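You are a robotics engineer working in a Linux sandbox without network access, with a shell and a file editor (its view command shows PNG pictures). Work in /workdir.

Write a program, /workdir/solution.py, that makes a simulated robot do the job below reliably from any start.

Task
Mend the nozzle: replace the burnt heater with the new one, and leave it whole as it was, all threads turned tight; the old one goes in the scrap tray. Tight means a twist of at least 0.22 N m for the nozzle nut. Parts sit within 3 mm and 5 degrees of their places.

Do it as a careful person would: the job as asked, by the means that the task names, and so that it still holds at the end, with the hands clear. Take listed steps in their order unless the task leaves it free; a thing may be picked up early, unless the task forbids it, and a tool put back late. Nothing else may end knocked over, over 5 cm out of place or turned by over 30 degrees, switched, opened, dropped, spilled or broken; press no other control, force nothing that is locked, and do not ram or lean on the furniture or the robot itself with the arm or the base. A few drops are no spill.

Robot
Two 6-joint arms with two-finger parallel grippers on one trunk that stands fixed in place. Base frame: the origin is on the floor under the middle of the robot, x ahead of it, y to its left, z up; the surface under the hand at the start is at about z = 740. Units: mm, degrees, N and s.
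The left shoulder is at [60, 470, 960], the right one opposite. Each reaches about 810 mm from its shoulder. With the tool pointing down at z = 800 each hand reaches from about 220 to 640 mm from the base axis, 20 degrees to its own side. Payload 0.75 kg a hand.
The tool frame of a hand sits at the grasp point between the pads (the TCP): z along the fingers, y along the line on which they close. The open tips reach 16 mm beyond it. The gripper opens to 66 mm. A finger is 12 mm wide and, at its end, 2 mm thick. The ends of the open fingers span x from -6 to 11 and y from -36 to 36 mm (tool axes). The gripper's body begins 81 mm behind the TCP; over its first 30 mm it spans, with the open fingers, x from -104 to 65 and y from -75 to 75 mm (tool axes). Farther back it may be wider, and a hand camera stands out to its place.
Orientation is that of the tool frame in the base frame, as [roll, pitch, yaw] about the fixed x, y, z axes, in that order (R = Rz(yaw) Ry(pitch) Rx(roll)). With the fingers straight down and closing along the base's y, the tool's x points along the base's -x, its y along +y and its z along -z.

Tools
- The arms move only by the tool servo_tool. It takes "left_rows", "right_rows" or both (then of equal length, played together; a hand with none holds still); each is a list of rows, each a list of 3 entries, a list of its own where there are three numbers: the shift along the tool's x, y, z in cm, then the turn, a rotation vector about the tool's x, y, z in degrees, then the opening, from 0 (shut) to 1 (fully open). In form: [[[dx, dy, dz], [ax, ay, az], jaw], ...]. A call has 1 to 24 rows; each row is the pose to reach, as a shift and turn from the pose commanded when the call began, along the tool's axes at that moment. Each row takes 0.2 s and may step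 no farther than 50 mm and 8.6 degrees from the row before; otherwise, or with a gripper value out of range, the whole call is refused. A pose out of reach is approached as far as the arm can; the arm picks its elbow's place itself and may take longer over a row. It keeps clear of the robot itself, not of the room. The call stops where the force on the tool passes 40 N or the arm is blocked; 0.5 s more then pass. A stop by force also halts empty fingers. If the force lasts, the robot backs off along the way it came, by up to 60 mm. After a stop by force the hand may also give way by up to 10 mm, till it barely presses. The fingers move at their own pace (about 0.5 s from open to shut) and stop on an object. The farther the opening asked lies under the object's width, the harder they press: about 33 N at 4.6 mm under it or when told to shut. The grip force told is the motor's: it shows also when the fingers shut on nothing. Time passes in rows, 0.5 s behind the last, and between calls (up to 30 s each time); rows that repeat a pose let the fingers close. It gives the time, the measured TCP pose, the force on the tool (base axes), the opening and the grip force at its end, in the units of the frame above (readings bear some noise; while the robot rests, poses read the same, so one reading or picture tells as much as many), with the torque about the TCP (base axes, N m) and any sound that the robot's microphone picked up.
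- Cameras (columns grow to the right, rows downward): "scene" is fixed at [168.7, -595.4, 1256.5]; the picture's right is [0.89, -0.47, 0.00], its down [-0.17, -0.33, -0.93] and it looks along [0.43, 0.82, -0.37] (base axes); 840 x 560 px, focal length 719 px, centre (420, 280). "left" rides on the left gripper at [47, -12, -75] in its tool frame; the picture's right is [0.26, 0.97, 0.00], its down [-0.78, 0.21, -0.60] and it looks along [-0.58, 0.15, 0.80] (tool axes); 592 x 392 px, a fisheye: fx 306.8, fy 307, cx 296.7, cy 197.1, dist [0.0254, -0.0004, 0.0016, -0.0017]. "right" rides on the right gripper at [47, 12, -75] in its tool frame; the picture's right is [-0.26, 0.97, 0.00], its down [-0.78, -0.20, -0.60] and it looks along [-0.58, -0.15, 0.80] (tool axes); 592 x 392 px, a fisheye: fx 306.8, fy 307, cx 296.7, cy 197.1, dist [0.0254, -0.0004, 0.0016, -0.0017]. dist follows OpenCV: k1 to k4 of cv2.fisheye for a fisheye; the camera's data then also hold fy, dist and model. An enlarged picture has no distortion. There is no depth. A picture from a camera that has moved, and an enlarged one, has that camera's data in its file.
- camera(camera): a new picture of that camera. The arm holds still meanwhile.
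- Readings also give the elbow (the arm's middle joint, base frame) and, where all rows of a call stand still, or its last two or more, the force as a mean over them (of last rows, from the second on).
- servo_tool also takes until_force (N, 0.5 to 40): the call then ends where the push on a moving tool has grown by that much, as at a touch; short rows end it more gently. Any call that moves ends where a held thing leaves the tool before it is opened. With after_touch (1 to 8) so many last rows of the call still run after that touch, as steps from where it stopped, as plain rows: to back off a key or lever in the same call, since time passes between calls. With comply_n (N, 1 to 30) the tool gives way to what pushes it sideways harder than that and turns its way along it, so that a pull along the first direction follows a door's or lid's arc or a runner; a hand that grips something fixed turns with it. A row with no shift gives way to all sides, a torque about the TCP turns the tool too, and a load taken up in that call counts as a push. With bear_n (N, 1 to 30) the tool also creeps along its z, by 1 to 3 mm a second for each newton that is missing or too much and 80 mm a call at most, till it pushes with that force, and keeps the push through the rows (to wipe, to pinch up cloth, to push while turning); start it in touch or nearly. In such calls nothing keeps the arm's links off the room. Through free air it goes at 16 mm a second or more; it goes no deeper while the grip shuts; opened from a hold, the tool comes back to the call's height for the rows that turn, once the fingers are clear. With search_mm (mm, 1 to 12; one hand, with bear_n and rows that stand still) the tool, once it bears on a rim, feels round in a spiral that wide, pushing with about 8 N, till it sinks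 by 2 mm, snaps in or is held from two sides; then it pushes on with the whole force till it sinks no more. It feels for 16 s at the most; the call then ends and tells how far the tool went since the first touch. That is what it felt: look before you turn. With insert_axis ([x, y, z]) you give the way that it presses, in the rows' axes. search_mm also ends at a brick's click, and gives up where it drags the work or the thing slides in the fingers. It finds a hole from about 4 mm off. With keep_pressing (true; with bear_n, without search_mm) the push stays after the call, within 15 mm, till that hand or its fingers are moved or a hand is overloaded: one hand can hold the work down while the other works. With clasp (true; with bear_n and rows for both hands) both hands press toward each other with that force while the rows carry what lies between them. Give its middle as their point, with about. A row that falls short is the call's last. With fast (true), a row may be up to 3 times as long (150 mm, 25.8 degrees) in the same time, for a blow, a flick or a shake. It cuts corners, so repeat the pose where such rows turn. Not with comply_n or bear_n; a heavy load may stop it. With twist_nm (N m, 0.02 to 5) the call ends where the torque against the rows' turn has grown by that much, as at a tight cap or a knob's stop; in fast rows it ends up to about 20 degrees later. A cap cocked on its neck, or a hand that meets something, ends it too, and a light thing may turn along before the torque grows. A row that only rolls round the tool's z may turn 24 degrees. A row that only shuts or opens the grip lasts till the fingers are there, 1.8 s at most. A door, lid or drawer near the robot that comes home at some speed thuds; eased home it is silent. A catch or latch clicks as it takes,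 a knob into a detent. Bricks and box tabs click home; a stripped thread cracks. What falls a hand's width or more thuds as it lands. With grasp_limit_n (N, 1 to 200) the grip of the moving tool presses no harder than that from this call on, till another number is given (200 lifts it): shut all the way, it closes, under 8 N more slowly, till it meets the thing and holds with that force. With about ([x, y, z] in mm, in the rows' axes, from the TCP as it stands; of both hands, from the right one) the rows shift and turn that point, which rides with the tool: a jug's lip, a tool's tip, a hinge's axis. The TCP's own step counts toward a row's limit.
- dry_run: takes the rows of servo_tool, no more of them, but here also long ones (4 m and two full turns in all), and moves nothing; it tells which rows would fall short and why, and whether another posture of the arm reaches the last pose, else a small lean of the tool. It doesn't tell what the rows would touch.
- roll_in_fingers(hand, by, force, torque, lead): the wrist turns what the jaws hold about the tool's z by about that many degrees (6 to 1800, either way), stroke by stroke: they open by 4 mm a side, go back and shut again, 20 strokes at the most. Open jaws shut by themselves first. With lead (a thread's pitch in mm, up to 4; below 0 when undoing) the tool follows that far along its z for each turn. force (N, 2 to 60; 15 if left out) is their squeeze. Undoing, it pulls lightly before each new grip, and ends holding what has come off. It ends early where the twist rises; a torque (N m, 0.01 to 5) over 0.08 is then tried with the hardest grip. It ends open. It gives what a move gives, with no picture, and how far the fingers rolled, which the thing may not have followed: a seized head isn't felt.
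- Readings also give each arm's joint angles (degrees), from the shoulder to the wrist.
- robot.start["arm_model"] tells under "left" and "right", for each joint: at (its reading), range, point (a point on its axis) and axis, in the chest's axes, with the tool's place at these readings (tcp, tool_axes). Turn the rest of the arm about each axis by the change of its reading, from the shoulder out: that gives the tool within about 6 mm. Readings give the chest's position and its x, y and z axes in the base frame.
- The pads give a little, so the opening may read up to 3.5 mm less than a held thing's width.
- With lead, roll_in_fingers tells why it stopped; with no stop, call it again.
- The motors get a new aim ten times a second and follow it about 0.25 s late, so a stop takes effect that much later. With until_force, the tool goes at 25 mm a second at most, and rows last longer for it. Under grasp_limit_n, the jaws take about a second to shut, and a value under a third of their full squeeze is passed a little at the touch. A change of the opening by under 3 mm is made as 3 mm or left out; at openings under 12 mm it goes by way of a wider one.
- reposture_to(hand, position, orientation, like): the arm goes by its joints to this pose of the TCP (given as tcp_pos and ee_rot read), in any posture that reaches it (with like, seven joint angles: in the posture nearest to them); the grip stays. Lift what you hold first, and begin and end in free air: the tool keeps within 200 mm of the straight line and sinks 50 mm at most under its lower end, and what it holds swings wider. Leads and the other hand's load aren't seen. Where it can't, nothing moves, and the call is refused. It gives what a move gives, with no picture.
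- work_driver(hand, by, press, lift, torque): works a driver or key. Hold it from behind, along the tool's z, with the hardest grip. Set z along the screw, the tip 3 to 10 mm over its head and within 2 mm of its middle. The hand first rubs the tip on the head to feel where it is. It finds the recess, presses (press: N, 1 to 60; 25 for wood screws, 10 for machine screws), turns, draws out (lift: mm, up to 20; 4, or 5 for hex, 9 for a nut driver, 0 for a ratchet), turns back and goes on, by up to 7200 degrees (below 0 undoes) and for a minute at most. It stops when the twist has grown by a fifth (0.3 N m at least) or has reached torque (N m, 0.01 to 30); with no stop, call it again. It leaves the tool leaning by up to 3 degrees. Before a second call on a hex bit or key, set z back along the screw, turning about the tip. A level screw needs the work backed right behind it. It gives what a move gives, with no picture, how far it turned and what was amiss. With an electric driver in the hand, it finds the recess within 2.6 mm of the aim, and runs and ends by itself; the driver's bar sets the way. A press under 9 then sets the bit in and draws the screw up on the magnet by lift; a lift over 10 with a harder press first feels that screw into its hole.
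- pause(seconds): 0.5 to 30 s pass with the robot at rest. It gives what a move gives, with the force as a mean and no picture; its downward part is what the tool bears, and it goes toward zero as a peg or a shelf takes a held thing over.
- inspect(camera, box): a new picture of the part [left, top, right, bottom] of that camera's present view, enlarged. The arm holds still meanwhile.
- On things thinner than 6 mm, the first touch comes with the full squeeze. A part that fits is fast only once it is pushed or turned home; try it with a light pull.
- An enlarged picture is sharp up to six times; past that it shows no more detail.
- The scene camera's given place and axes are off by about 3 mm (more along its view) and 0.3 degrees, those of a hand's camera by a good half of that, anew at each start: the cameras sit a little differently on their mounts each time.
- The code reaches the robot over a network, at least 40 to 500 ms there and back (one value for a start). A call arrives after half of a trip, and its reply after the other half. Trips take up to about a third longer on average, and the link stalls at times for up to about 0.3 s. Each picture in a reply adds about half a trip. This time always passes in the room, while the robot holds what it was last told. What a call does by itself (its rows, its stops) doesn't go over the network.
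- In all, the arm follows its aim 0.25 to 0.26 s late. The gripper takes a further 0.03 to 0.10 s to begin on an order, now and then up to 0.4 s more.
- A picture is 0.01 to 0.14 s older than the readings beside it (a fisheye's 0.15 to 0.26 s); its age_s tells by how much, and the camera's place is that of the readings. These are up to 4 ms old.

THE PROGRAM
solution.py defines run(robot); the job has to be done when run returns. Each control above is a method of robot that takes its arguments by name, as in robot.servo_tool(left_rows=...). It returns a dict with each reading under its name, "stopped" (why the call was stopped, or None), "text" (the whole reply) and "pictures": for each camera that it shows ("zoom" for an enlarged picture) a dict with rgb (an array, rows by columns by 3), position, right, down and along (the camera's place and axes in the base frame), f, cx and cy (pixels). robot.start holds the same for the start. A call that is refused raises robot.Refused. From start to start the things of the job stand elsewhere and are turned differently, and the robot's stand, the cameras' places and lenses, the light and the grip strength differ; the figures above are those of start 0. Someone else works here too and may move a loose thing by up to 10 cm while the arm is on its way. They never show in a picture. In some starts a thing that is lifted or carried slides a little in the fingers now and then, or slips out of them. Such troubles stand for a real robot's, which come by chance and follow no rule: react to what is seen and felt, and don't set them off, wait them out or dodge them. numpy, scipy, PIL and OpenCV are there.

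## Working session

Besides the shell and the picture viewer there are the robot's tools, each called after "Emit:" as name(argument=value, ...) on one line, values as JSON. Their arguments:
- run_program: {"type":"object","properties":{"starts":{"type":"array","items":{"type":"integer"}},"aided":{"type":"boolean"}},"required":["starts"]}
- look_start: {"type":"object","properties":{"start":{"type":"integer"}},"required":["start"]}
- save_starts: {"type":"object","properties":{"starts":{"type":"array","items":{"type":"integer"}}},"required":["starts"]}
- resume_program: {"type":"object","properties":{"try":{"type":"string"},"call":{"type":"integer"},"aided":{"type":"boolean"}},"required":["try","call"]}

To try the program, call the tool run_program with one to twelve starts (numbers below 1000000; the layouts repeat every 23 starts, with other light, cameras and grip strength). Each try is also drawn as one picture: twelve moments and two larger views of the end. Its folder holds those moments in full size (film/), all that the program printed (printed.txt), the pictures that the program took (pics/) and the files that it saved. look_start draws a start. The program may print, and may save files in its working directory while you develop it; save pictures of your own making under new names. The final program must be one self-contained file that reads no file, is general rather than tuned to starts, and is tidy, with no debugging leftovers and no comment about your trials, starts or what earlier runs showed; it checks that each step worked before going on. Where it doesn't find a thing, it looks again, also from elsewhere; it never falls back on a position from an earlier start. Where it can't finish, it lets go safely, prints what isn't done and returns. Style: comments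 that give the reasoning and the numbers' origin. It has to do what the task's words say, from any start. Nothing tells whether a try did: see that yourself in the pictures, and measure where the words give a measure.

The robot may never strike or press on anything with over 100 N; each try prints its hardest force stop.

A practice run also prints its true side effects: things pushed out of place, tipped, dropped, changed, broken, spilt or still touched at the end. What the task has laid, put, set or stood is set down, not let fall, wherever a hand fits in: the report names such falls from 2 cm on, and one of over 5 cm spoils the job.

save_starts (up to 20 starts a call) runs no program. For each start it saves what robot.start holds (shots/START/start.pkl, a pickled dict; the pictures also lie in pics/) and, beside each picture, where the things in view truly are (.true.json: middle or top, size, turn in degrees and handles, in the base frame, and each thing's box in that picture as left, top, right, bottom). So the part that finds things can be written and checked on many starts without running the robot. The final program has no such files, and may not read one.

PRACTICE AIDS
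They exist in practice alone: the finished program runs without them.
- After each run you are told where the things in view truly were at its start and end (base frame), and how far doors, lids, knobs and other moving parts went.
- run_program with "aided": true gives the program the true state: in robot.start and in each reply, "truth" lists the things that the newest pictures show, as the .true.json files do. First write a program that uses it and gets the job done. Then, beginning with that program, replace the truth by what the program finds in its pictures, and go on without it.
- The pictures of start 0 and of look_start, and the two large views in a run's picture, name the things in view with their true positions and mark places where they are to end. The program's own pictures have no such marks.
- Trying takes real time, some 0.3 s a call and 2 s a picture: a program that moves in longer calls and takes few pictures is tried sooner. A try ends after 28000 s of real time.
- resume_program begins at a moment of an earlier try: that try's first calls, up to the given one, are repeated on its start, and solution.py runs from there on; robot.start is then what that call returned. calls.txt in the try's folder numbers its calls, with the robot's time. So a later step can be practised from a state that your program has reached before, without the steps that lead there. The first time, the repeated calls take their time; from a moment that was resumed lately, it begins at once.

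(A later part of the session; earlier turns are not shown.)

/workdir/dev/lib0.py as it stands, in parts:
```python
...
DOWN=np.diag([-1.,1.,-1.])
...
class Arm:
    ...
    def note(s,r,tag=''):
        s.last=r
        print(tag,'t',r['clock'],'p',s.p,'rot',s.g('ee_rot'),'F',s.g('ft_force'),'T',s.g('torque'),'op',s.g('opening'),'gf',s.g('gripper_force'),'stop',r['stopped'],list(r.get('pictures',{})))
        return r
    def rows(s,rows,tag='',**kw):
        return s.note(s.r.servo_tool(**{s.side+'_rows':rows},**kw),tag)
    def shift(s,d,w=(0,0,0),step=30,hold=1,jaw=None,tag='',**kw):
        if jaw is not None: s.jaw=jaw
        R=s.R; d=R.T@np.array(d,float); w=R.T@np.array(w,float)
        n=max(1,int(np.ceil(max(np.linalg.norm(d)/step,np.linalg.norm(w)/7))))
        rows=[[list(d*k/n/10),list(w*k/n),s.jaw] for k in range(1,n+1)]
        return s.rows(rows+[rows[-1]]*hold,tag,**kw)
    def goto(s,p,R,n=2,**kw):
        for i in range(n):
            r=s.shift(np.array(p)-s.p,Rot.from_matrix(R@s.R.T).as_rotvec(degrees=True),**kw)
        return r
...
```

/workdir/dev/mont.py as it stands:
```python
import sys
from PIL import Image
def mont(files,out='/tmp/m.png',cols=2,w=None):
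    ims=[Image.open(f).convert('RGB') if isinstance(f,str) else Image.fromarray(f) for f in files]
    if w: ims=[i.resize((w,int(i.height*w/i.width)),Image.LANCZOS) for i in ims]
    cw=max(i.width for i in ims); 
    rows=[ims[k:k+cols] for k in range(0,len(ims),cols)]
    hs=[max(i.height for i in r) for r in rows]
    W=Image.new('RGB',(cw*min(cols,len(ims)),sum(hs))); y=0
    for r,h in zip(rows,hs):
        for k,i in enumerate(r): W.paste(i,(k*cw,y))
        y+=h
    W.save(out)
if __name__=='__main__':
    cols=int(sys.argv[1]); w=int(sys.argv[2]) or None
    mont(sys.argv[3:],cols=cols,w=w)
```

```bash
cd /workdir; cat > dev/vis0.py <<'EOF'
import cv2
from scipy import ndimage
class View:
    def __init__(s,pic):
        s.rgb=np.asarray(pic['rgb'])[...,:3]
        s.pos=np.array(pic['position'],float)
        u,_,vt=np.linalg.svd(np.array([pic['right'],pic['down'],pic['along']],float)); s.R=u@vt
        s.f,s.cx,s.cy=pic['f'],pic['cx'],pic['cy']
        s.h,s.w=s.rgb.shape[:2]
        s.log=cv2.GaussianBlur(np.log(s.rgb.astype(np.float32)+20),(0,0),0.8)
    def project(s,X):
        c=(np.asarray(X,float)-s.pos)@s.R.T
        z=np.maximum(c[...,2],1e-3)
        return np.stack([s.f*c[...,0]/z+s.cx-.5,s.f*c[...,1]/z+s.cy-.5],-1)
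    def ray(s,uv):
        uv=np.asarray(uv,float)
        d=np.stack([(uv[...,0]+.5-s.cx)/s.f,(uv[...,1]+.5-s.cy)/s.f,np.ones(uv.shape[:-1])],-1)@s.R
        return d/np.linalg.norm(d,axis=-1,keepdims=True)
    def sample(s,img,uv):
        sh=uv.shape[:-1]; m=uv.reshape(sh[0],-1,2).astype(np.float32)
        return cv2.remap(img,m[...,0],m[...,1],cv2.INTER_LINEAR,borderMode=cv2.BORDER_REPLICATE).reshape(sh+(-1,))
def hidden(P,eye,solids):
    d=eye-P; out=np.zeros(len(P),bool); e=0.15
    with np.errstate(all='ignore'):
        for so in solids:
            z0,z1=so[-2]+e,so[-1]-e
            a,b=(z0-P[:,2])/d[:,2],(z1-P[:,2])/d[:,2]
            lo,hi=np.maximum(np.minimum(a,b),0),np.minimum(np.maximum(a,b),1)
            if len(so)==3:
                A=(d[:,:2]**2).sum(1);B=(P[:,:2]*d[:,:2]).sum(1);C=(P[:,:2]**2).sum(1)-(so[0]-e)**2
                D=B*B-A*C; q=np.sqrt(np.maximum(D,0))
                out|=(D>0)&(np.maximum(lo,(-B-q)/A)<np.minimum(hi,(-B+q)/A))
            else:
                for k in (0,1):
                    a,b=(-so[k]+e-P[:,k])/d[:,k],(so[k]-e-P[:,k])/d[:,k]
                    lo,hi=np.maximum(lo,np.minimum(a,b)),np.minimum(hi,np.maximum(a,b))
                out|=lo<hi
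    return out
def outline(solids,eye,rings=(),step=2.0):
    P,T,G=[],[],[]
    def line(a,b,g):
        a,b=np.array(a,float),np.array(b,float);L=np.linalg.norm(b-a);n=max(1,int(L/step))
        P.append(a+(b-a)*((np.arange(n)+.5)/n)[:,None]);T.append(np.tile((b-a)/L,(n,1)));G.extend([g]*n)
    def circle(r,z,g):
        a=np.linspace(0,2*np.pi,max(12,int(2*np.pi*r/step)),endpoint=False)
        P.append(np.c_[r*np.cos(a),r*np.sin(a),a*0+z]);T.append(np.c_[-np.sin(a),np.cos(a),a*0]);G.extend([g]*len(a))
    for i,so in enumerate(solids):
        z0,z1=so[-2:]
        if len(so)==3:
            r=so[0];circle(r,z1,f'{i}top');circle(r,z0,f'{i}bot')
            dd=np.hypot(*eye[:2])
            if dd>r*1.02:
                for sg in (1,-1):
                    a=np.arctan2(eye[1],eye[0])+sg*np.arccos(r/dd)
                    line((r*np.cos(a),r*np.sin(a),z0),(r*np.cos(a),r*np.sin(a),z1),f'{i}side')
        else:
            c=[(so[0],so[1]),(-so[0],so[1]),(-so[0],-so[1]),(so[0],-so[1])]
            for k in range(4):
                line(c[k]+(z1,),c[k-1]+(z1,),f'{i}top{k}');line(c[k]+(z0,),c[k-1]+(z0,),f'{i}bot{k}')
    for r,z in rings: circle(r,z,f'ring{r}_{z}')
    P,T,G=np.concatenate(P),np.concatenate(T),np.array(G)
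    k=~hidden(P,eye,solids)
    return P[k],T[k],G[k]
def edge_points(v,solids,R,t,rings=(),step=2.0):
    P,T,G=outline(solids,R.T@(v.pos-t),rings,step)
    uv=v.project(P@R.T+t); tg=v.project((P+0.1*T)@R.T+t)-uv
    tg/=np.linalg.norm(tg,axis=1,keepdims=True)+1e-9
    k=(uv[:,0]>2)&(uv[:,0]<v.w-3)&(uv[:,1]>2)&(uv[:,1]<v.h-3)
    return P[k],uv[k],tg[k],G[k]
def response(v,uv,tg,L):
    n=np.c_[tg[:,1],-tg[:,0]]; s=np.arange(-L-1,L+2)
    g=uv[:,None,None]+s[None,:,None,None]*n[:,None,None]+np.array([-2,0,2])[None,None,:,None]*tg[:,None,None]
    I=v.sample(v.log,g).mean(2)
    return np.linalg.norm(I[:,2:]-I[:,:-2],axis=2)/2,n
def coarse(v,solids,R,t,reach,rings=()):
    P,uv,tg,G=edge_points(v,solids,R,t,rings,3.0)
    k=3; im=cv2.GaussianBlur(cv2.resize(v.log,None,fx=1/k,fy=1/k,interpolation=cv2.INTER_AREA),(0,0),0.8)
    gx,gy=cv2.Sobel(im,cv2.CV_32F,1,0)/8,cv2.Sobel(im,cv2.CV_32F,0,1)/8
    m=int(reach/k); maps=[]
    for a in np.arange(8)*np.pi/8:
        g=np.linalg.norm(gx*np.cos(a)+gy*np.sin(a),axis=2);h=np.linalg.norm(gy*np.cos(a)-gx*np.sin(a),axis=2)
        g=np.maximum(g-h,0); maps.append(np.pad(g/(g+0.04),m+2))
    b=np.round(np.arctan2(-tg[:,0],tg[:,1])/np.pi*8).astype(int)%8
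    S=np.zeros((2*m+1,2*m+1))
    for (u,w),i in zip(np.round((uv-1)/k).astype(int),b): S+=maps[i][w+2:w+2*m+3,u+2:u+2*m+3]
    j,i=np.unravel_index(S.argmax(),S.shape)
    c=uv.mean(0); a,b=v.ray(c),v.ray(c+k*np.array([i-m,j-m]))
    Q=Rot.from_rotvec(np.cross(a,b)).as_matrix()
    return Q@R,v.pos+Q@(t-v.pos),S.max()/len(P)
def fit(v,solids,R,t,rings=(),Ls=(14,10,6,4,3,2),verbose=False,prior=(20,0.2)):
    R0,t0=R.copy(),t.copy()
    for L in Ls:
        P,uv,tg,G=edge_points(v,solids,R,t,rings,1.5)
        g,n=response(v,uv,tg,2*L); s=np.arange(-2*L,2*L+1)[1:-1]
        a,b,c=g[:,:-2],g[:,1:-1],g[:,2:]
        pk=(b>a)&(b>=c)&(b>0.012)
        pos=s+np.where(pk,0.5*(a-c)/np.minimum(a-2*b+c,-1e-9),0); st=np.where(pk,b/(b+0.04),0)
        for it in range(6):
            X=P@R.T+t; cur=v.project(X); off=((cur-uv)*n).sum(1)
            d=pos-off[:,None]; sig=L/2
            w=st*np.exp(-0.5*(d/sig)**2); j=w.argmax(1); i=np.arange(len(P)); r=d[i,j]; w=w[i,j]
            J=np.stack([((v.project(X+0.01*e)-cur)*n).sum(1)/0.01 for e in np.eye(3)],1)
            J=np.c_[J,np.cross(X-t,J)]
            pw=np.r_[[1/prior[0]**2]*3,[1/prior[1]**2]*3]
            H=J.T@(J*w[:,None])/sig**2+np.diag(pw)
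            dx=np.linalg.solve(H,J.T@(w*r)/sig**2-pw*np.r_[t-t0,Rot.from_matrix(R@R0.T).as_rotvec()])
            t=t+dx[:3];R=Rot.from_rotvec(dx[3:]).as_matrix()@R
    if verbose:
        mm=np.linalg.norm(t-v.pos)/v.f
        print({str(k):(int((G==k).sum()),round(float(w[G==k].mean()),2)) for k in np.unique(G)})
    return R,t,float(w.mean())
def draw(v,items,scale=1):
    im=cv2.resize(np.ascontiguousarray(v.rgb),None,fx=scale,fy=scale,interpolation=cv2.INTER_CUBIC)
    for solids,R,t,rings,col in items:
        for u in edge_points(v,solids,R,t,rings,2.0)[1]:
            cv2.circle(im,tuple(int(x) for x in ((u+.5)*scale-.5)*16),14,col,-1,cv2.LINE_AA,4)
    return im
def load(path):
    import json
    from PIL import Image
    c=json.load(open(path+'.json')); c['rgb']=np.array(Image.open(path+'.png').convert('RGB')); return View(c)
BASE=[(45,70,0,12),(30,33,12,30),(24,30,42),(22,42,52)]
WHOLE=BASE+[(19,52,119),(17,119,144)]
EOF
cat > /tmp/a.py <<'EOF'
exec(open('dev/lib0.py').read());exec(open('dev/vis0.py').read())
import sys; sys.path.insert(0,'dev'); from mont import mont
ims=[]
for p in ['runs/002_start0/pics/006_zoom','runs/003_start0/pics/005_zoom']:
    v=load(p); R,t=np.eye(3),np.array([490,200,740.])
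    R,t,s=coarse(v,WHOLE,R,t,70); print(s)
    R,t,s=fit(v,WHOLE,R,t,verbose=True); print(s,t,Rot.from_matrix(R).as_rotvec(degrees=True))
    im=draw(v,[(WHOLE,R,t,(),(0,255,0))],2)
    ims.append(im[40:1100,380:1160] if not ims else im[0:600,240:940])
mont(ims)
EOF
python3 /tmp/a.py
```

```text
0.6596891858865792
{'0bot2': (93, 0.26), '0bot3': (60, 0.84), '0top0': (76, 0.76), '0top1': (32, 0.72), '0top2': (93, 0.59), '0top3': (60, 0.56), '1bot2': (44, 0.13), '1bot3': (40, 0.48), '1top0': (28, 0.86), '1top1': (12, 0.74), '1top2': (44, 0.51), '1top3': (40, 0.4), '2bot': (53, 0.11), '2side': (16, 0.19), '2top': (63, 0.22), '3bot': (48, 0.5), '3side': (12, 0.56), '3top': (62, 0.57), '4bot': (42, 0.73), '4side': (88, 0.56), '4top': (51, 0.47), '5bot': (38, 0.57), '5side': (32, 0.58), '5top': (71, 0.46)}
0.5054659001818491 [486.29 210.91 736.32] [-0.17  0.48  0.18]
0.7375715740527512
{'0bot2': (65, 0.5), '0top0': (52, 0.28), '0top1': (60, 0.76), '0top2': (64, 0.5), '0top3': (53, 0.72), '1bot2': (44, 0.48), '1top0': (8, 0.84), '1top1': (28, 0.07), '1top2': (44, 0.75), '1top3': (40, 0.13), '2bot': (38, 0.34), '2side': (16, 0.01), '2top': (58, 0.09), '3bot': (36, 0.5), '3side': (12, 0.5), '3top': (50, 0.47), '4bot': (33, 0.55), '4side': (88, 0.56), '4top': (43, 0.56), '5bot': (31, 0.49), '5side': (32, 0.35), '5top': (71, 0.69)}
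0.48039207047999877 [489.08 196.61 738.6 ] [-1.    0.09  2.09]
```

View /tmp/m.png

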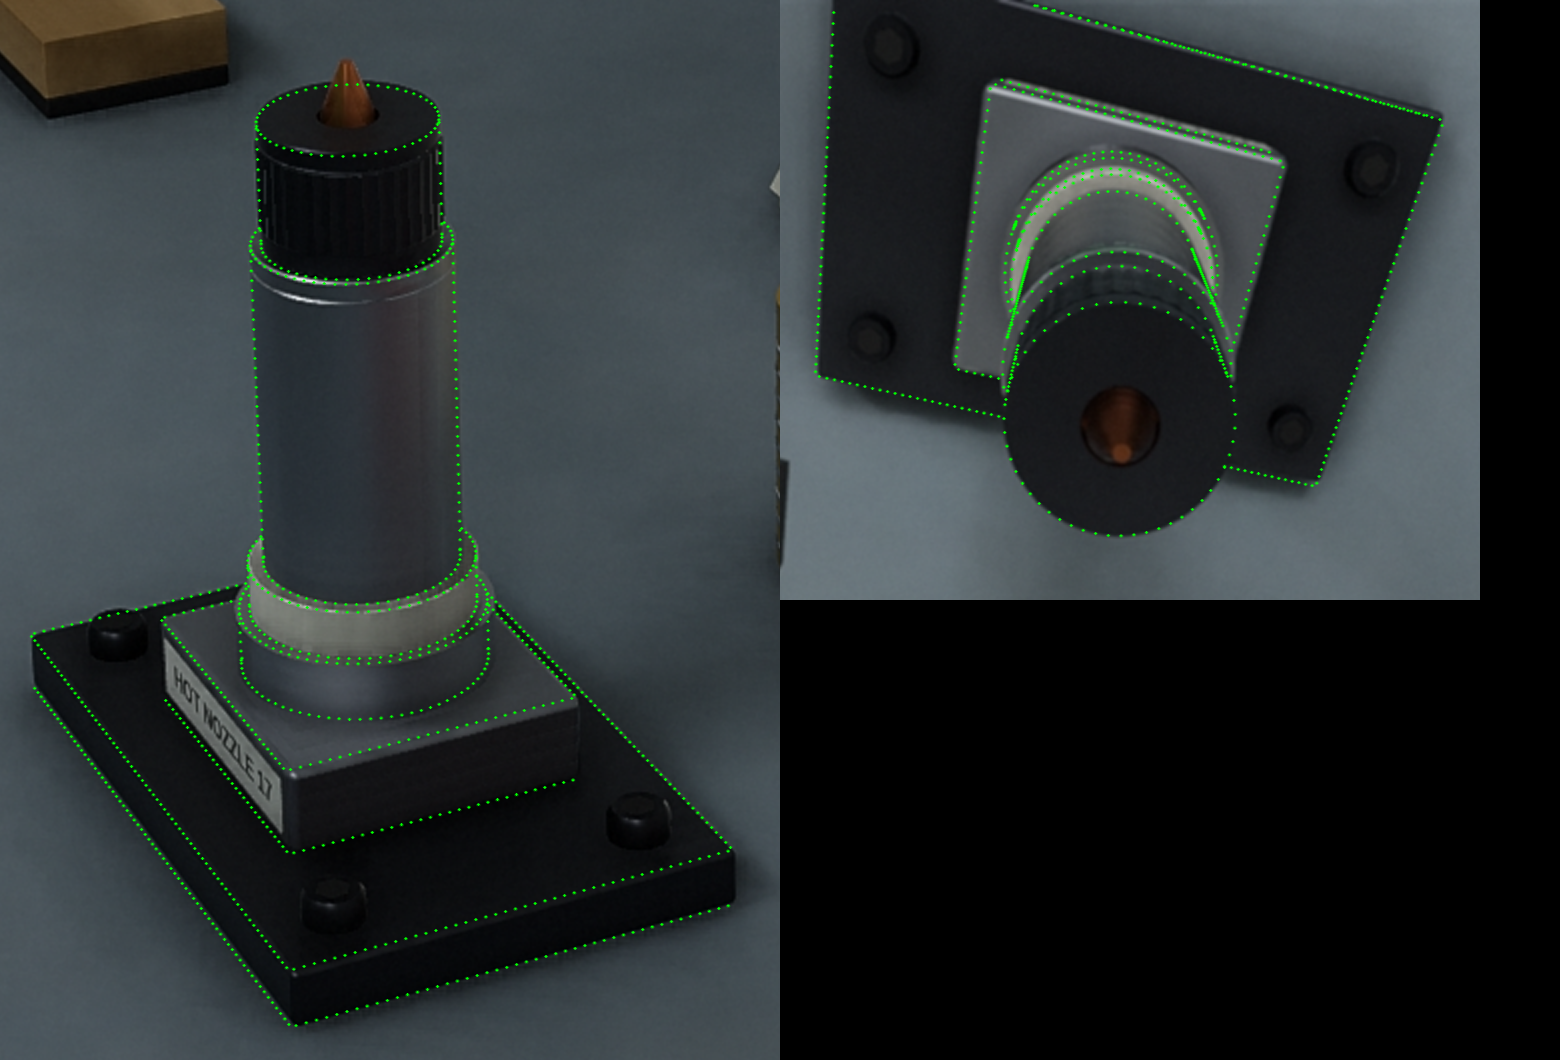

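```bash
cd /workdir; cat > dev/lib1.py <<'EOF'
BASE=[(45,70,0,12),(30,35,12,30),(25,30,42),(22,42,52)]
WHOLE=BASE+[(19,52,119),(17,119,144)]
class Eye:
    def __init__(s,arm):
        s.a=arm; pic=arm.r.start['pictures'][arm.side]; st=arm.r.start
        R=Rot.from_euler('xyz',st[arm.side+'_ee_rot'],degrees=True).as_matrix()
        s.pos=R.T@(np.array(pic['position'])-st[arm.side+'_tcp_pos']); s.R=np.array([pic['right'],pic['down'],pic['along']])@R
        s.f,s.cx,s.cy=pic['f'],pic['cx'],pic['cy']
    def px(s,X):
        c=((np.array(X)-s.a.p)@s.a.R-s.pos)@s.R.T
        r=np.hypot(c[...,0],c[...,1]); th=np.arctan2(r,c[...,2]); k=s.f*th*(1+0.0254*th**2)/r
        return np.stack([s.cx+k*c[...,0],s.cy+k*c[...,1]],-1)
    def look(s,pts,margin=25):
        u=s.px(pts); box=[*(u.min(0)-margin),*(u.max(0)+margin)]
        box=[int(np.clip(b,0,m)) for b,m in zip(box,(592,392,592,392))]
        if box[3]-box[1]<20: box[3]=box[1]+20
        r=s.a.r.inspect(camera=s.a.side,box=box); s.reply=r
        return View(r['pictures']['zoom'])
def corners(solids,R,t):
    P=[]
    for so in solids:
        a,b=(so[0],so[0]) if len(so)==3 else so[:2]
        P+=[(i*a,j*b,z) for i in(-1,1) for j in(-1,1) for z in so[-2:]]
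    return np.array(P)@R.T+t
def scene_zoom(robot,X,half):
    v=View(robot.start['pictures']['scene']); u=v.project(X); h=half*v.f/np.linalg.norm(np.array(X)-v.pos)
    return robot.inspect(camera='scene',box=[int(u[0]-1.5*h),int(u[1]-h),int(u[0]+1.5*h),int(u[1]+h)])
def ptruth(r,*names):
    for t in r.get('truth',[]):
        if not names or t['name'] in names: print('   truth',t['name'],t.get('centre'),t.get('size'),'yaw',t.get('yaw'),'tilt',t.get('tilt'))
EOF
cat > dev/e2.py <<'EOF'
def run(robot):
    L=Arm(robot,'left'); E=Eye(L)
    R,t=np.eye(3),np.array([490,200,740.])
    L.goto([490,200,950],DOWN,n=2)
    for z in (185,160):
        v=E.look(corners(WHOLE,R,t)); R,t,s=coarse(v,WHOLE,R,t,60); R,t,s=fit(v,WHOLE,R,t)
        print('fit',s,t,Rot.from_matrix(R).as_rotvec(degrees=True))
        L.goto(t+R@[0,0,z],R@DOWN,n=2)
    v=E.look(corners(WHOLE,R,t)); R,t,s=coarse(v,WHOLE,R,t,60); R,t,s=fit(v,WHOLE,R,t)
    print('fit',s,t,Rot.from_matrix(R).as_rotvec(degrees=True))
    L.goto(t+R@[0,0,139],R@DOWN,n=2)
    ptruth(scene_zoom(robot,[490,200,870],50),'nozzle nut')
    for k in range(3):
        r=L.note(robot.roll_in_fingers(hand='left',by=-720,force=25,lead=-1.5)); print(r['text'].split('left_tcp')[0],r['text'].split('chest axes')[1])
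        ptruth(scene_zoom(robot,[490,200,870],50),'nozzle nut','copper tip')
        if L.g('opening')<36: break
    L.jaw=0
    L.shift([0,0,40],step=10)
    ptruth(scene_zoom(robot,[490,200,890],50),'nozzle nut','copper tip')
    robot.camera(camera='left')
EOF
cat dev/lib0.py dev/vis0.py dev/lib1.py dev/e2.py > solution.py
```

```text
(no output)
```

Emit:
run_program(starts=[0], aided=true)

```text
start 0: the program ran to its end; ended at 217 s after 21 calls; force stops 0; side effects: hn nut is still touched; picture: runs/004_start0/film.png
truly, at the start (base frame, mm): insulating ring middle [490.0, 200.0, 787.0], turned -90.0 degrees; new heater middle [617.0, 241.0, 771.0], turned 145.0 degrees; cover tube middle [490.0, 200.0, 825.0], turned -90.0 degrees; copper tip middle [490.0, 200.0, 877.0], turned -90.0 degrees; nozzle nut middle [490.0, 200.0, 872.0], turned -90.0 degrees; scrap top [560.0, -40.0, 744.0], turned -90.0 degrees; geared core middle [360.0, 580.0, 780.0], turned -81.0 degrees; scrap tray middle [560.0, -40.0, 757.0], turned -90.0 degrees; tip holder middle [570.0, 570.0, 751.0], turned -90.0 degrees
truly, at the end (base frame, mm): insulating ring middle [490.0, 200.0, 787.0], turned -90.0 degrees; new heater middle [617.0, 241.0, 771.0], turned 145.0 degrees; cover tube middle [491.0, 200.0, 825.0], turned 41.0 degrees; copper tip middle [490.0, 200.0, 877.0], turned -90.0 degrees; nozzle nut middle [490.0, 200.0, 877.0], turned 18.0 degrees; burnt heater middle [490.0, 200.0, 823.0], turned -89.0 degrees; scrap top [560.0, -40.0, 744.0], turned -90.0 degrees; scrap tray middle [560.0, -40.0, 757.0], turned -90.0 degrees; leaflet middle [772.0, 193.0, 873.0], turned -92.0 degrees; tip holder middle [570.0, 570.0, 751.0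], turned -90.0 degrees; geared core middle [360.0, 580.0, 780.0], turned -81.0 degrees
706588730534546 [489.01 196.63 738.18] [-1.05  0.19  2.78]
 t 4.4 p [490.7 197.8 928.2] rot [-178.9    0.2 -177.8] F [ 0.8 -0.6  1.3] T [ 0.11  0.1  -0.03] op 66.0 gf 0.1 stop None []
 t 5.4 p [490.2 200.  922.1] rot [-178.7   -0.1 -177.2] F [ 1.9 -1.7  1.9] T [ 0.07  0.1  -0.01] op 66.0 gf 0.0 stop None []
fit 0.5591157919275491 [488.37 197.65 738.11] [-0.95  0.32  3.17]
 t 6.6 p [489.6 200.6 899.6] rot [-179.    -0.5 -176.6] F [ 1.8 -0.1  2.1] T [ 0.05  0.08 -0.01] op 66.0 gf 0.1 stop None []
 t 7.5 p [489.9 200.5 897.9] rot [-179.    -0.5 -176.6] F [ 1.6 -1.1  1.8] T [ 0.06  0.09 -0.01] op 66.0 gf 0.0 stop None []
fit 0.6248903940470923 [488.31 197.9  739.17] [-0.98  0.52  2.98]
 t 8.8 p [490.3 200.3 878.9] rot [-179.    -0.5 -176.8] F [ 1.7 -0.9  1.1] T [ 0.06  0.12 -0.03] op 66.0 gf 0.1 stop None []
 t 9.8 p [489.6 200.7 876.5] rot [-179.1   -0.6 -176.8] F [ 1.7 -1.4  1.7] T [0.04 0.08 0.  ] op 66.0 gf 0.0 stop None []
   truth nozzle nut [490.0, 200.0, 872.0] [34.0, 34.0, 25.0] yaw -90.0 tilt 0
 t 73.4 p [490.9 198.3 888. ] rot [179.3   0.4 -48. ] F [ 1.3 -0.2  0.6] T [ 0.06  0.08 -0.02] op 66.0 gf 0.1 stop None []
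clock: 73.4
 : [[1.0, 0.0, 0.0], [0.0, 1.0, 0.0], [0.0, 0.0, 1.0]]
fingers rolled: -481.0
strokes: 5
   truth copper tip [490.0, 200.0, 877.0] [17.0, 17.0, 36.0] yaw -90.0 tilt 0
   truth nozzle nut [490.0, 200.0, 874.0] [34.0, 34.0, 25.0] yaw 25.0 tilt 0
 t 137.1 p [488.2 203.3 891.2] rot [178.6   0.9 -59. ] F [0.8 0.2 0.2] T [-0.01  0.04  0.  ] op 65.7 gf 0.0 stop None []
clock: 137.1
 : [[1.0, 0.0, 0.0], [0.0, 1.0, 0.0], [0.0, 0.0, 1.0]]
fingers rolled: -530.0
strokes: 4
   truth copper tip [490.0, 200.0, 877.0] [17.0, 17.0, 36.0] yaw -90.0 tilt 0
   truth nozzle nut [490.0, 200.0, 876.0] [34.0, 34.0, 25.0] yaw -167.0 tilt 0
 t 215.0 p [488.9 195.5 875. ] rot [ 178.8   -1.4 -103.3] F [ 0.8 -1.4  0.8] T [-0.05 -0.14 -0.04] op 32.7 gf 21.7 stop the grip shut on nothing []
clock: 215.0
 : [[1.0, 0.0, 0.0], [0.0, 1.0, 0.0], [0.0, 0.0, 1.0]]
fingers rolled: -317.0
strokes: 3
stopped: the grip shut on nothing
   truth copper tip [490.0, 200.0, 877.0] [17.0, 17.0, 36.0] yaw -90.0 tilt 0
   truth nozzle nut [490.0, 200.0, 876.0] [34.0, 34.0, 25.0] yaw 14.0 tilt 0
 t 216.8 p [487.4 193.6 890.9] rot [ 177.5   -1.1 -103.7] F [  6.3  -8.2 -21. ] T [-0.43 -0.57 -0.05] op 31.4 gf 32.9 stop None []
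   truth copper tip [490.0, 200.0, 877.0] [17.0, 17.0, 36.0] yaw -90.0 tilt 0
   truth nozzle nut [490.0, 200.0, 876.0] [34.0, 34.0, 25.0] yaw 18.0 tilt 0
```

```bash
cd /workdir; d=$(ls -d runs/* | tail -1); head -c 3000 $d/printed.txt | cut -c1-400; ls $d/pics/*.png
```

```text
 t 2.2 p [487.6 201.8 949.6] rot [179.7  -0.1 180. ] F [-6.1  4.6 -0.8] T [-0.03 -0.01 -0.02] op 66.0 gf 0.1 stop None []
 t 3.2 p [490.8 198.8 950.7] rot [-179.8    0.2  180. ] F [-5.8  3.2 -1.4] T [-0.04 -0.1   0.  ] op 66.0 gf 0.0 stop None []
fit 0.5706588730534546 [489.01 196.63 738.18] [-1.05  0.19  2.78]
 t 4.4 p [490.7 197.8 928.2] rot [-178.9    0.2 -177.8] F [ 0.8 -0.6  1.3] T [ 0.11  0.1  -0.03] op 66.0 gf 0.1 stop None []
 t 5.4 p [490.2 200.  922.1] rot [-178.7   -0.1 -177.2] F [ 1.9 -1.7  1.9] T [ 0.07  0.1  -0.01] op 66.0 gf 0.0 stop None []
fit 0.5591157919275491 [488.37 197.65 738.11] [-0.95  0.32  3.17]
 t 6.6 p [489.6 200.6 899.6] rot [-179.    -0.5 -176.6] F [ 1.8 -0.1  2.1] T [ 0.05  0.08 -0.01] op 66.0 gf 0.1 stop None []
 t 7.5 p [489.9 200.5 897.9] rot [-179.    -0.5 -176.6] F [ 1.6 -1.1  1.8] T [ 0.06  0.09 -0.01] op 66.0 gf 0.0 stop None []
fit 0.6248903940470923 [488.31 197.9  739.17] [-0.98  0.52  2.98]
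 t 8.8 p [490.3 200.3 878.9] rot [-179.    -0.5 -176.8] F [ 1.7 -0.9  1.1] T [ 0.06  0.12 -0.03] op 66.0 gf 0.1 stop None []
 t 9.8 p [489.6 200.7 876.5] rot [-179.1   -0.6 -176.8] F [ 1.7 -1.4  1.7] T [0.04 0.08 0.  ] op 66.0 gf 0.0 stop None []
   truth nozzle nut [490.0, 200.0, 872.0] [34.0, 34.0, 25.0] yaw -90.0 tilt 0
 t 73.4 p [490.9 198.3 888. ] rot [179.3   0.4 -48. ] F [ 1.3 -0.2  0.6] T [ 0.06  0.08 -0.02] op 66.0 gf 0.1 stop None []
clock: 73.4
 : [[1.0, 0.0, 0.0], [0.0, 1.0, 0.0], [0.0, 0.0, 1.0]]
fingers rolled: -481.0
strokes: 5
   truth copper tip [490.0, 200.0, 877.0] [17.0, 17.0, 36.0] yaw -90.0 tilt 0
   truth nozzle nut [490.0, 200.0, 874.0] [34.0, 34.0, 25.0] yaw 25.0 tilt 0
 t 137.1 p [488.2 203.3 891.2] rot [178.6   0.9 -59. ] F [0.8 0.2 0.2] T [-0.01  0.04  0.  ] op 65.7 gf 0.0 stop None []
clock: 137.1
 : [[1.0, 0.0, 0.0], [0.0, 1.0, 0.0], [0.0, 0.0, 1.0]]
fingers rolled: -530.0
strokes: 4
   truth copper tip [490.0, 200.0, 877.0] [17.0, 17.0, 36.0] yaw -90.0 tilt 0
   truth nozzle nut [490.0, 200.0, 876.0] [34.0, 34.0, 25.0] yaw -167.0 tilt 0
 t 215.0 p [488.9 195.5 875. ] rot [ 178.8   -1.4 -103.3] F [ 0.8 -1.4  0.8] T [-0.05 -0.14 -0.04] op 32.7 gf 21.7 stop the grip shut on nothing []
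clock: 215.0
 : [[1.0, 0.0, 0.0], [0.0, 1.0, 0.0], [0.0, 0.0, 1.0]]
fingers rolled: -317.0
strokes: 3
stopped: the grip shut on nothing
   truth copper tip [490.0, 200.0, 877.0] [17.0, 17.0, 36.0] yaw -90.0 tilt 0
   truth nozzle nut [490.0, 200.0, 876.0] [34.0, 34.0, 25.0] yaw 14.0 tilt 0
 t 216.8 p [487.4 193.6 890.9] rot [ 177.5   -1.1 -103.7] F [  6.3  -8.2 -21. ] T [-0.43 -0.57 -0.05] op 31.4 gf 32.9 stop None []
   truth copper tip [490.0, 200.0, 877.0] [17.0, 17.0, 36.0] yaw -90.0 tilt 0
   truth nozzle nut [490.0, 200.0, 876.0] [34.0, 34.0, 25.0] yaw 18.0 tilt 0
runs/004_start0/pics/000_left.png
runs/004_start0/pics/000_right.png
runs/004_start0/pics/000_scene.png
runs/004_start0/pics/003_zoom.png
runs/004_start0/pics/007_zoom.png
runs/004_start0/pics/010_zoom.png
runs/004_start0/pics/013_zoom.png
runs/004_start0/pics/016_zoom.png
runs/004_start0/pics/019_zoom.png
runs/004_start0/pics/022_zoom.png
runs/004_start0/pics/024_zoom.png
runs/004_start0/pics/025_left.png
```

```bash
cd /workdir/runs/004_start0/pics; python3 /workdir/dev/mont.py 3 520 013_zoom.png 016_zoom.png 019_zoom.png 022_zoom.png 024_zoom.png 025_left.png; cat ../calls.txt | tail -12 | cut -c1-200
```

```text
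10 8.8 s servo_tool
11 9.8 s servo_tool
12 9.8 s inspect
13 73.4 s roll_in_fingers
14 73.5 s inspect
15 137.1 s roll_in_fingers
16 137.1 s inspect
17 215.0 s roll_in_fingers
18 215.1 s inspect
19 216.8 s servo_tool
20 216.8 s inspect
21 217.0 s camera
```

View /tmp/m.png

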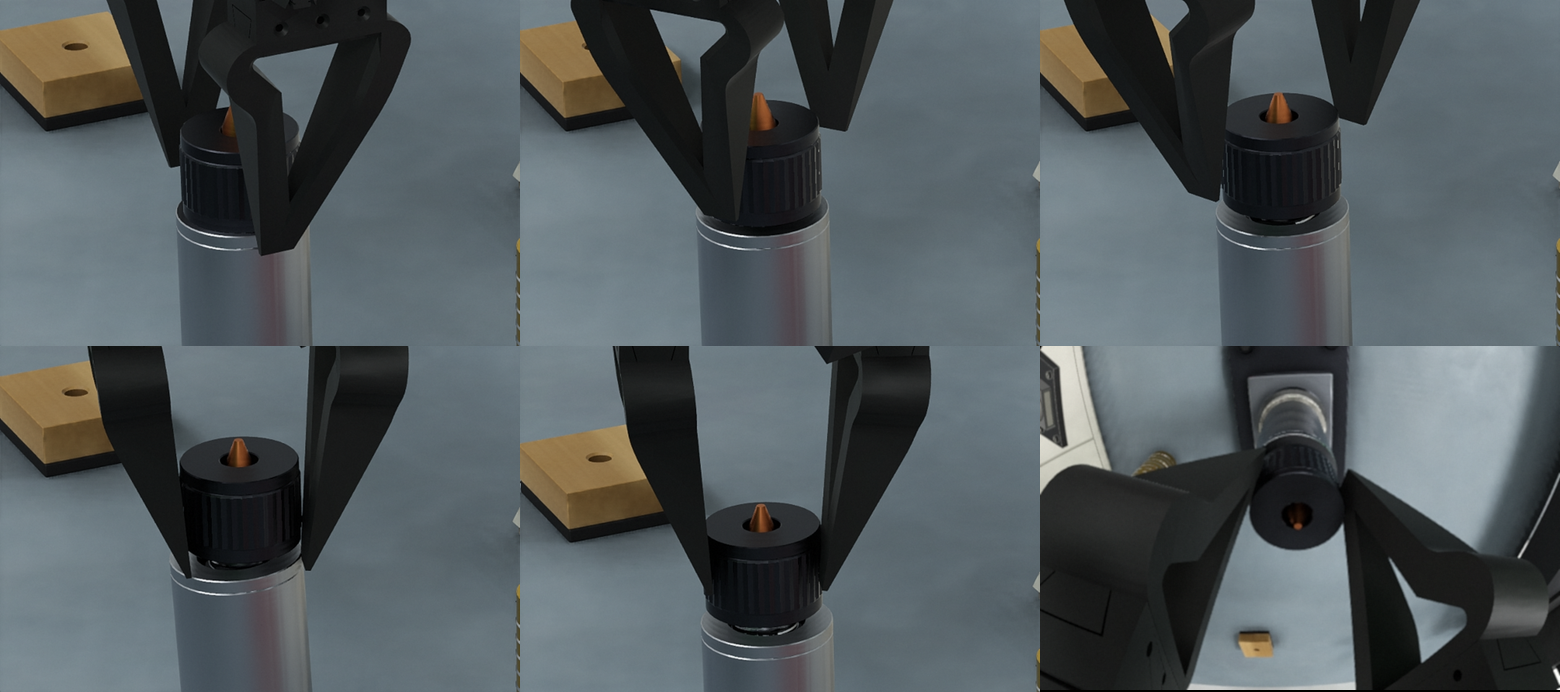

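```bash
cd /workdir; cat >> dev/lib1.py <<'EOF'
def Ry(d): return Rot.from_euler('y',d,degrees=True).as_matrix()
def grip(L,j,n=4):
    L.jaw=j; return L.rows([[[0,0,0],[0,0,0],j]]*n,'grip')
def roll(L,deg,dz=0,**kw):
    n=int(np.ceil(abs(deg)/23.5)); rows=[[[0,0,dz*k/n/10],[0,0,deg*k/n],L.jaw] for k in range(1,n+1)]
    r=L.rows(rows,'roll',**kw); print('   q',L.g('joint angles')); return r
EOF
cat > dev/e3.py <<'EOF'
def run(robot):
    L=Arm(robot,'left'); E=Eye(L)
    R,t=np.eye(3),np.array([490,200,740.])
    L.goto([490,200,950],DOWN,n=2)
    for z in (185,160):
        v=E.look(corners(WHOLE,R,t)); R,t,s=coarse(v,WHOLE,R,t,60); R,t,s=fit(v,WHOLE,R,t)
        print('fit',s,t,Rot.from_matrix(R).as_rotvec(degrees=True))
        L.goto(t+R@[0,0,z],R@DOWN,n=2)
    v=E.look(corners(WHOLE,R,t)); R,t,s=coarse(v,WHOLE,R,t,60); R,t,s=fit(v,WHOLE,R,t)
    L.goto(t+R@[0,0,141],R@DOWN,n=2)
    print(L.g('joint angles'))
    roll(L,185)
    for k in range(7):
        grip(L,0)
        roll(L,-315,-1.3)
        ptruth(scene_zoom(robot,[490,200,870],50),'nozzle nut','copper tip')
        z=L.p[2]
        L.shift([0,0,16],step=8)
        if L.p[2]-z>4.5: break
        L.shift([0,0,-16],step=8)
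        grip(L,0.75,2)
        roll(L,315)
    L.shift([0,0,40],step=10)
    roll(L,130)
    ptruth(scene_zoom(robot,[490,200,890],50),'nozzle nut','copper tip')
    robot.camera(camera='left')
EOF
cat dev/lib0.py dev/vis0.py dev/lib1.py dev/e3.py > solution.py
```

```text
(no output)
```

Emit:
run_program(starts=[0], aided=true)

```text
start 0: the program ran to its end; ended at 71 s after 48 calls; force stops 0; side effects: hn nut is still touched; picture: runs/005_start0/film.png
truly, at the start (base frame, mm): insulating ring middle [490.0, 200.0, 787.0], turned -90.0 degrees; new heater middle [617.0, 241.0, 771.0], turned 145.0 degrees; cover tube middle [490.0, 200.0, 825.0], turned -90.0 degrees; copper tip middle [490.0, 200.0, 877.0], turned -90.0 degrees; nozzle nut middle [490.0, 200.0, 872.0], turned -90.0 degrees; scrap top [560.0, -40.0, 744.0], turned -90.0 degrees; geared core middle [360.0, 580.0, 780.0], turned -81.0 degrees; scrap tray middle [560.0, -40.0, 757.0], turned -90.0 degrees; tip holder middle [570.0, 570.0, 751.0], turned -90.0 degrees
truly, at the end (base frame, mm): insulating ring middle [490.0, 200.0, 787.0], turned -90.0 degrees; new heater middle [617.0, 241.0, 771.0], turned 145.0 degrees; cover tube middle [489.0, 199.0, 826.0], turned -156.0 degrees; copper tip middle [490.0, 200.0, 877.0], turned -91.0 degrees; nozzle nut middle [485.0, 202.0, 921.0], turned -64.0 degrees; burnt heater middle [490.0, 200.0, 823.0], turned -65.0 degrees; scrap top [560.0, -40.0, 744.0], turned -90.0 degrees; leaflet middle [772.0, 193.0, 873.0], turned -92.0 degrees; scrap tray middle [560.0, -40.0, 757.0], turned -90.0 degrees; tip holder middle [570.0, 570.0, 751.0], turned -90.0 degrees; geared core middle [360.0, 580.0, 780.0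], turned -81.0 degrees
 33.0 stop None []
 t 43.7 p [489.2 201.6 877.6] rot [179.1   0.4 -47.3] F [2.8 0.2 7.4] T [-0.04  0.32 -0.06] op 32.3 gf 33.0 stop None []
grip t 44.9 p [488.8 201.4 875.4] rot [179.2   0.2 -47.2] F [ 3.6 -2.   0.2] T [0.05 0.12 0.  ] op 49.2 gf 0.0 stop None []
roll t 48.3 p [487.6 201.9 875.2] rot [179.7   1.1  -1.4] F [ 1.6 -0.9  1.2] T [ 0.03  0.15 -0.03] op 49.2 gf 0.0 stop None []
   q [  31.8   35.5    0.    72.9    0.8   72.4 -149.9]
grip t 49.9 p [486.9 200.5 875.3] rot [179.6   1.1  -2.1] F [-1.2  1.4  0.2] T [-0.26 -0.03 -0.03] op 33.3 gf 32.8 stop None []
roll t 53.3 p [487.7 203.  876.9] rot [178.9   0.8 -48.1] F [-4.3  3.8  4.1] T [-0.17  0.08 -0.09] op 32.7 gf 30.3 stop None []
   q [ 31.6  35.5   0.   72.6   0.9  73.  163.2]
   truth copper tip [490.0, 200.0, 877.0] [17.0, 17.0, 36.0] yaw -90.0 tilt 0
   truth nozzle nut [490.0, 200.0, 877.0] [34.0, 34.0, 25.0] yaw 113.0 tilt 0
 t 54.6 p [486.3 204.2 879.1] rot [178.8   1.5 -47.5] F [ -0.1  -0.2 -17.2] T [-0.08 -0.12 -0.03] op 32.3 gf 29.8 stop None []
 t 55.8 p [487.1 203.7 878.6] rot [179.    1.4 -47.5] F [-3.   3.8  8.7] T [ 0.04  0.36 -0.02] op 32.3 gf 29.8 stop None []
grip t 57.0 p [489.6 201.6 877.6] rot [179.1   0.3 -47.1] F [ 2.7 -1.2  1.2] T [ 0.12  0.12 -0.01] op 49.5 gf 0.2 stop None []
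roll t 60.4 p [488.2 201.8 876. ] rot [179.6   1.   -1.5] F [-2.  0.  0.] T [-0.07 -0.09  0.02] op 49.5 gf 0.0 stop None []
   q [  31.7   35.5    0.    72.7    0.9   72.4 -150.1]
grip t 62.0 p [487.8 200.7 875.9] rot [179.5   1.   -2.1] F [ 3.3 -2.9  1.2] T [-0.08  0.11 -0.04] op 33.3 gf 33.0 stop None []
roll t 65.4 p [488.4 201.7 876.9] rot [179.    0.5 -47.9] F [-0.3  0.4 -0.7] T [-0.07 -0.09  0.02] op 33.3 gf 32.9 stop None []
   q [ 31.7  35.5   0.   72.5   0.9  72.7 163.5]
   truth copper tip [490.0, 200.0, 877.0] [17.0, 17.0, 36.0] yaw -90.0 tilt 0
   truth nozzle nut [490.0, 200.0, 878.0] [34.0, 34.0, 25.0] yaw 65.0 tilt 1
 t 66.9 p [487.4 202.1 883. ] rot [178.8   1.3 -47.5] F [ 1.7 -1.5 -1.4] T [-0.09 -0.16 -0.03] op 33.3 gf 33.0 stop None []
 t 68.7 p [485.5 203.2 916.3] rot [178.4   2.6 -47.6] F [-0.6  1.2 -4.5] T [-0.08 -0.09 -0.04] op 33.3 gf 33.2 stop None []
roll t 70.5 p [485.8 202.5 919.8] rot [ 179.3   -2.6 -176.6] F [ 1.4 -1.  -2.6] T [0.06 0.02 0.  ] op 33.0 gf 32.8 stop None []
   q [31.8 34.   0.  66.9  1.  81.7 34.9]
   truth copper tip [490.0, 200.0, 877.0] [17.0, 17.0, 36.0] yaw -91.0 tilt 0
   truth nozzle nut [485.0, 202.0, 921.0] [34.0, 34.0, 25.0] yaw -64.0 tilt 3
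```

```bash
cd /workdir; d=$(ls -d runs/* | tail -1); sed -n 11,48p $d/printed.txt | cut -c1-400; ls $d/pics/*.png; tail -3 $d/calls.txt
```

```text
[31.6 35.2  0.  72.7  1.2 72.1 34.4]
roll t 11.9 p [489.  201.  877.2] rot [179.3   0.5  -1.5] F [ 1.4 -0.1  1.3] T [0.01 0.   0.  ] op 66.0 gf 0.2 stop None []
   q [  31.8   35.2    0.    73.     0.8   71.9 -150. ]
grip t 13.5 p [489.3 200.5 877.4] rot [179.2   0.4  -2. ] F [-0.8 -0.1  1.8] T [-0.27 -0.11 -0.03] op 33.0 gf 33.2 stop None []
roll t 16.9 p [489.4 201.2 878.1] rot [179.2  -0.3 -47.9] F [-0.1  0.3  7.3] T [-0.15  0.1   0.  ] op 33.0 gf 33.1 stop None []
   q [ 31.7  35.1   0.   73.    1.   71.7 163.5]
   truth copper tip [490.0, 200.0, 877.0] [17.0, 17.0, 36.0] yaw -90.0 tilt 0
   truth nozzle nut [490.0, 200.0, 873.0] [34.0, 34.0, 25.0] yaw -135.0 tilt 0
 t 18.2 p [487.2 203.  879. ] rot [179.1   0.6 -47.2] F [  2.2  -1.5 -16.3] T [-0.14 -0.18 -0.07] op 32.3 gf 30.4 stop None []
 t 19.4 p [487.8 202.8 878.6] rot [179.1   0.5 -47.2] F [-1.5  2.6  7.6] T [-0.04  0.35 -0.04] op 32.3 gf 30.6 stop None []
grip t 20.6 p [489.  201.4 877.2] rot [179.3  -0.1 -47.1] F [ 2.2 -2.2  1.5] T [-0.02  0.1   0.  ] op 49.5 gf 0.1 stop None []
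roll t 24.0 p [488.  201.8 876.6] rot [179.5   0.6  -1.5] F [ 0.4 -0.2  0.9] T [ 0.05  0.1  -0.02] op 49.5 gf 0.0 stop None []
   q [  31.8   35.2    0.    73.2    0.8   71.9 -150. ]
grip t 25.6 p [487.9 200.6 876.4] rot [179.4   0.6  -2.1] F [-2.   1.7  0.8] T [-0.12  0.02 -0.05] op 33.3 gf 33.4 stop None []
roll t 29.0 p [488.8 201.8 877.8] rot [179.    0.  -47.8] F [-4.2  1.   4.2] T [-0.17 -0.1  -0.06] op 33.3 gf 33.3 stop None []
   q [ 31.7  35.2   0.   72.9   1.   72.1 163.5]
   truth copper tip [490.0, 200.0, 877.0] [17.0, 17.0, 36.0] yaw -90.0 tilt 0
   truth nozzle nut [490.0, 200.0, 874.0] [34.0, 34.0, 25.0] yaw -174.0 tilt 0
 t 30.3 p [487.9 202.  879.1] rot [178.8   0.9 -47. ] F [  0.7  -2.4 -17. ] T [-0.12 -0.21  0.04] op 33.3 gf 32.8 stop None []
 t 31.5 p [488.4 202.1 878.8] rot [178.9   0.8 -47. ] F [ 0.1  1.1 11.2] T [ 0.08  0.25 -0.01] op 33.0 gf 33.6 stop None []
grip t 32.7 p [489.6 201.6 877.7] rot [179.    0.4 -46.9] F [ 1.6 -1.7  1.7] T [0.   0.05 0.02] op 49.2 gf 0.1 stop None []
roll t 36.1 p [489.3 201.5 876.3] rot [179.6   0.9  -1.2] F [ 3.4 -1.   1.5] T [0.03 0.14 0.02] op 49.2 gf 0.0 stop None []
   q [  31.7   35.6    0.    72.6    0.8   72.3 -149.8]
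grip t 37.7 p [488.6 200.5 875.6] rot [179.5   0.8  -2. ] F [ 0.4 -0.1  0.3] T [-0.28 -0.1   0.03] op 32.7 gf 32.6 stop None []
roll t 41.2 p [489.4 200.6 876.4] rot [179.1   0.  -47.8] F [ 1.7 -1.9  2.1] T [-0.15 -0.05 -0.06] op 32.3 gf 33.1 stop None []
   q [ 31.8  35.5   0.   72.7   0.9  72.  163.7]
   truth copper tip [490.0, 200.0, 877.0] [17.0, 17.0, 36.0] yaw -90.0 tilt 0
   truth nozzle nut [490.0, 200.0, 875.0] [34.0, 34.0, 25.0] yaw 143.0 tilt 0
 t 42.5 p [488.3 201.6 878.1] rot [179.1   0.6 -47.3] F [  6.9  -2.5 -19.8] T [-0.22 -0.23 -0.04] op 32.3 gf 33.0 stop None []
 t 43.7 p [489.2 201.6 877.6] rot [179.1   0.4 -47.3] F [2.8 0.2 7.4] T [-0.04  0.32 -0.06] op 32.3 gf 33.0 stop None []
grip t 44.9 p [488.8 201.4 875.4] rot [179.2   0.2 -47.2] F [ 3.6 -2.   0.2] T [0.05 0.12 0.  ] op 49.2 gf 0.0 stop None []
roll t 48.3 p [487.6 201.9 875.2] rot [179.7   1.1  -1.4] F [ 1.6 -0.9  1.2] T [ 0.03  0.15 -0.03] op 49.2 gf 0.0 stop None []
   q [  31.8   35.5    0.    72.9    0.8   72.4 -149.9]
grip t 49.9 p [486.9 200.5 875.3] rot [179.6   1.1  -2.1] F [-1.2  1.4  0.2] T [-0.26 -0.03 -0.03] op 33.3 gf 32.8 stop None []
roll t 53.3 p [487.7 203.  876.9] rot [178.9   0.8 -48.1] F [-4.3  3.8  4.1] T [-0.17  0.08 -0.09] op 32.7 gf 30.3 stop None []
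   q [ 31.6  35.5   0.   72.6   0.9  73.  163.2]
   truth copper tip [490.0, 200.0, 877.0] [17.0, 17.0, 36.0] yaw -90.0 tilt 0
   truth nozzle nut [490.0, 200.0, 877.0] [34.0, 34.0, 25.0] yaw 113.0 tilt 0
runs/005_start0/pics/000_left.png
runs/005_start0/pics/000_right.png
runs/005_start0/pics/000_scene.png
runs/005_start0/pics/003_zoom.png
runs/005_start0/pics/007_zoom.png
runs/005_start0/pics/010_zoom.png
runs/005_start0/pics/017_zoom.png
runs/005_start0/pics/026_zoom.png
runs/005_start0/pics/036_zoom.png
runs/005_start0/pics/044_zoom.png
runs/005_start0/pics/053_zoom.png
runs/005_start0/pics/059_zoom.png
runs/005_start0/pics/060_left.png
46 70.5 s servo_tool
47 70.6 s inspect
48 70.7 s camera
```

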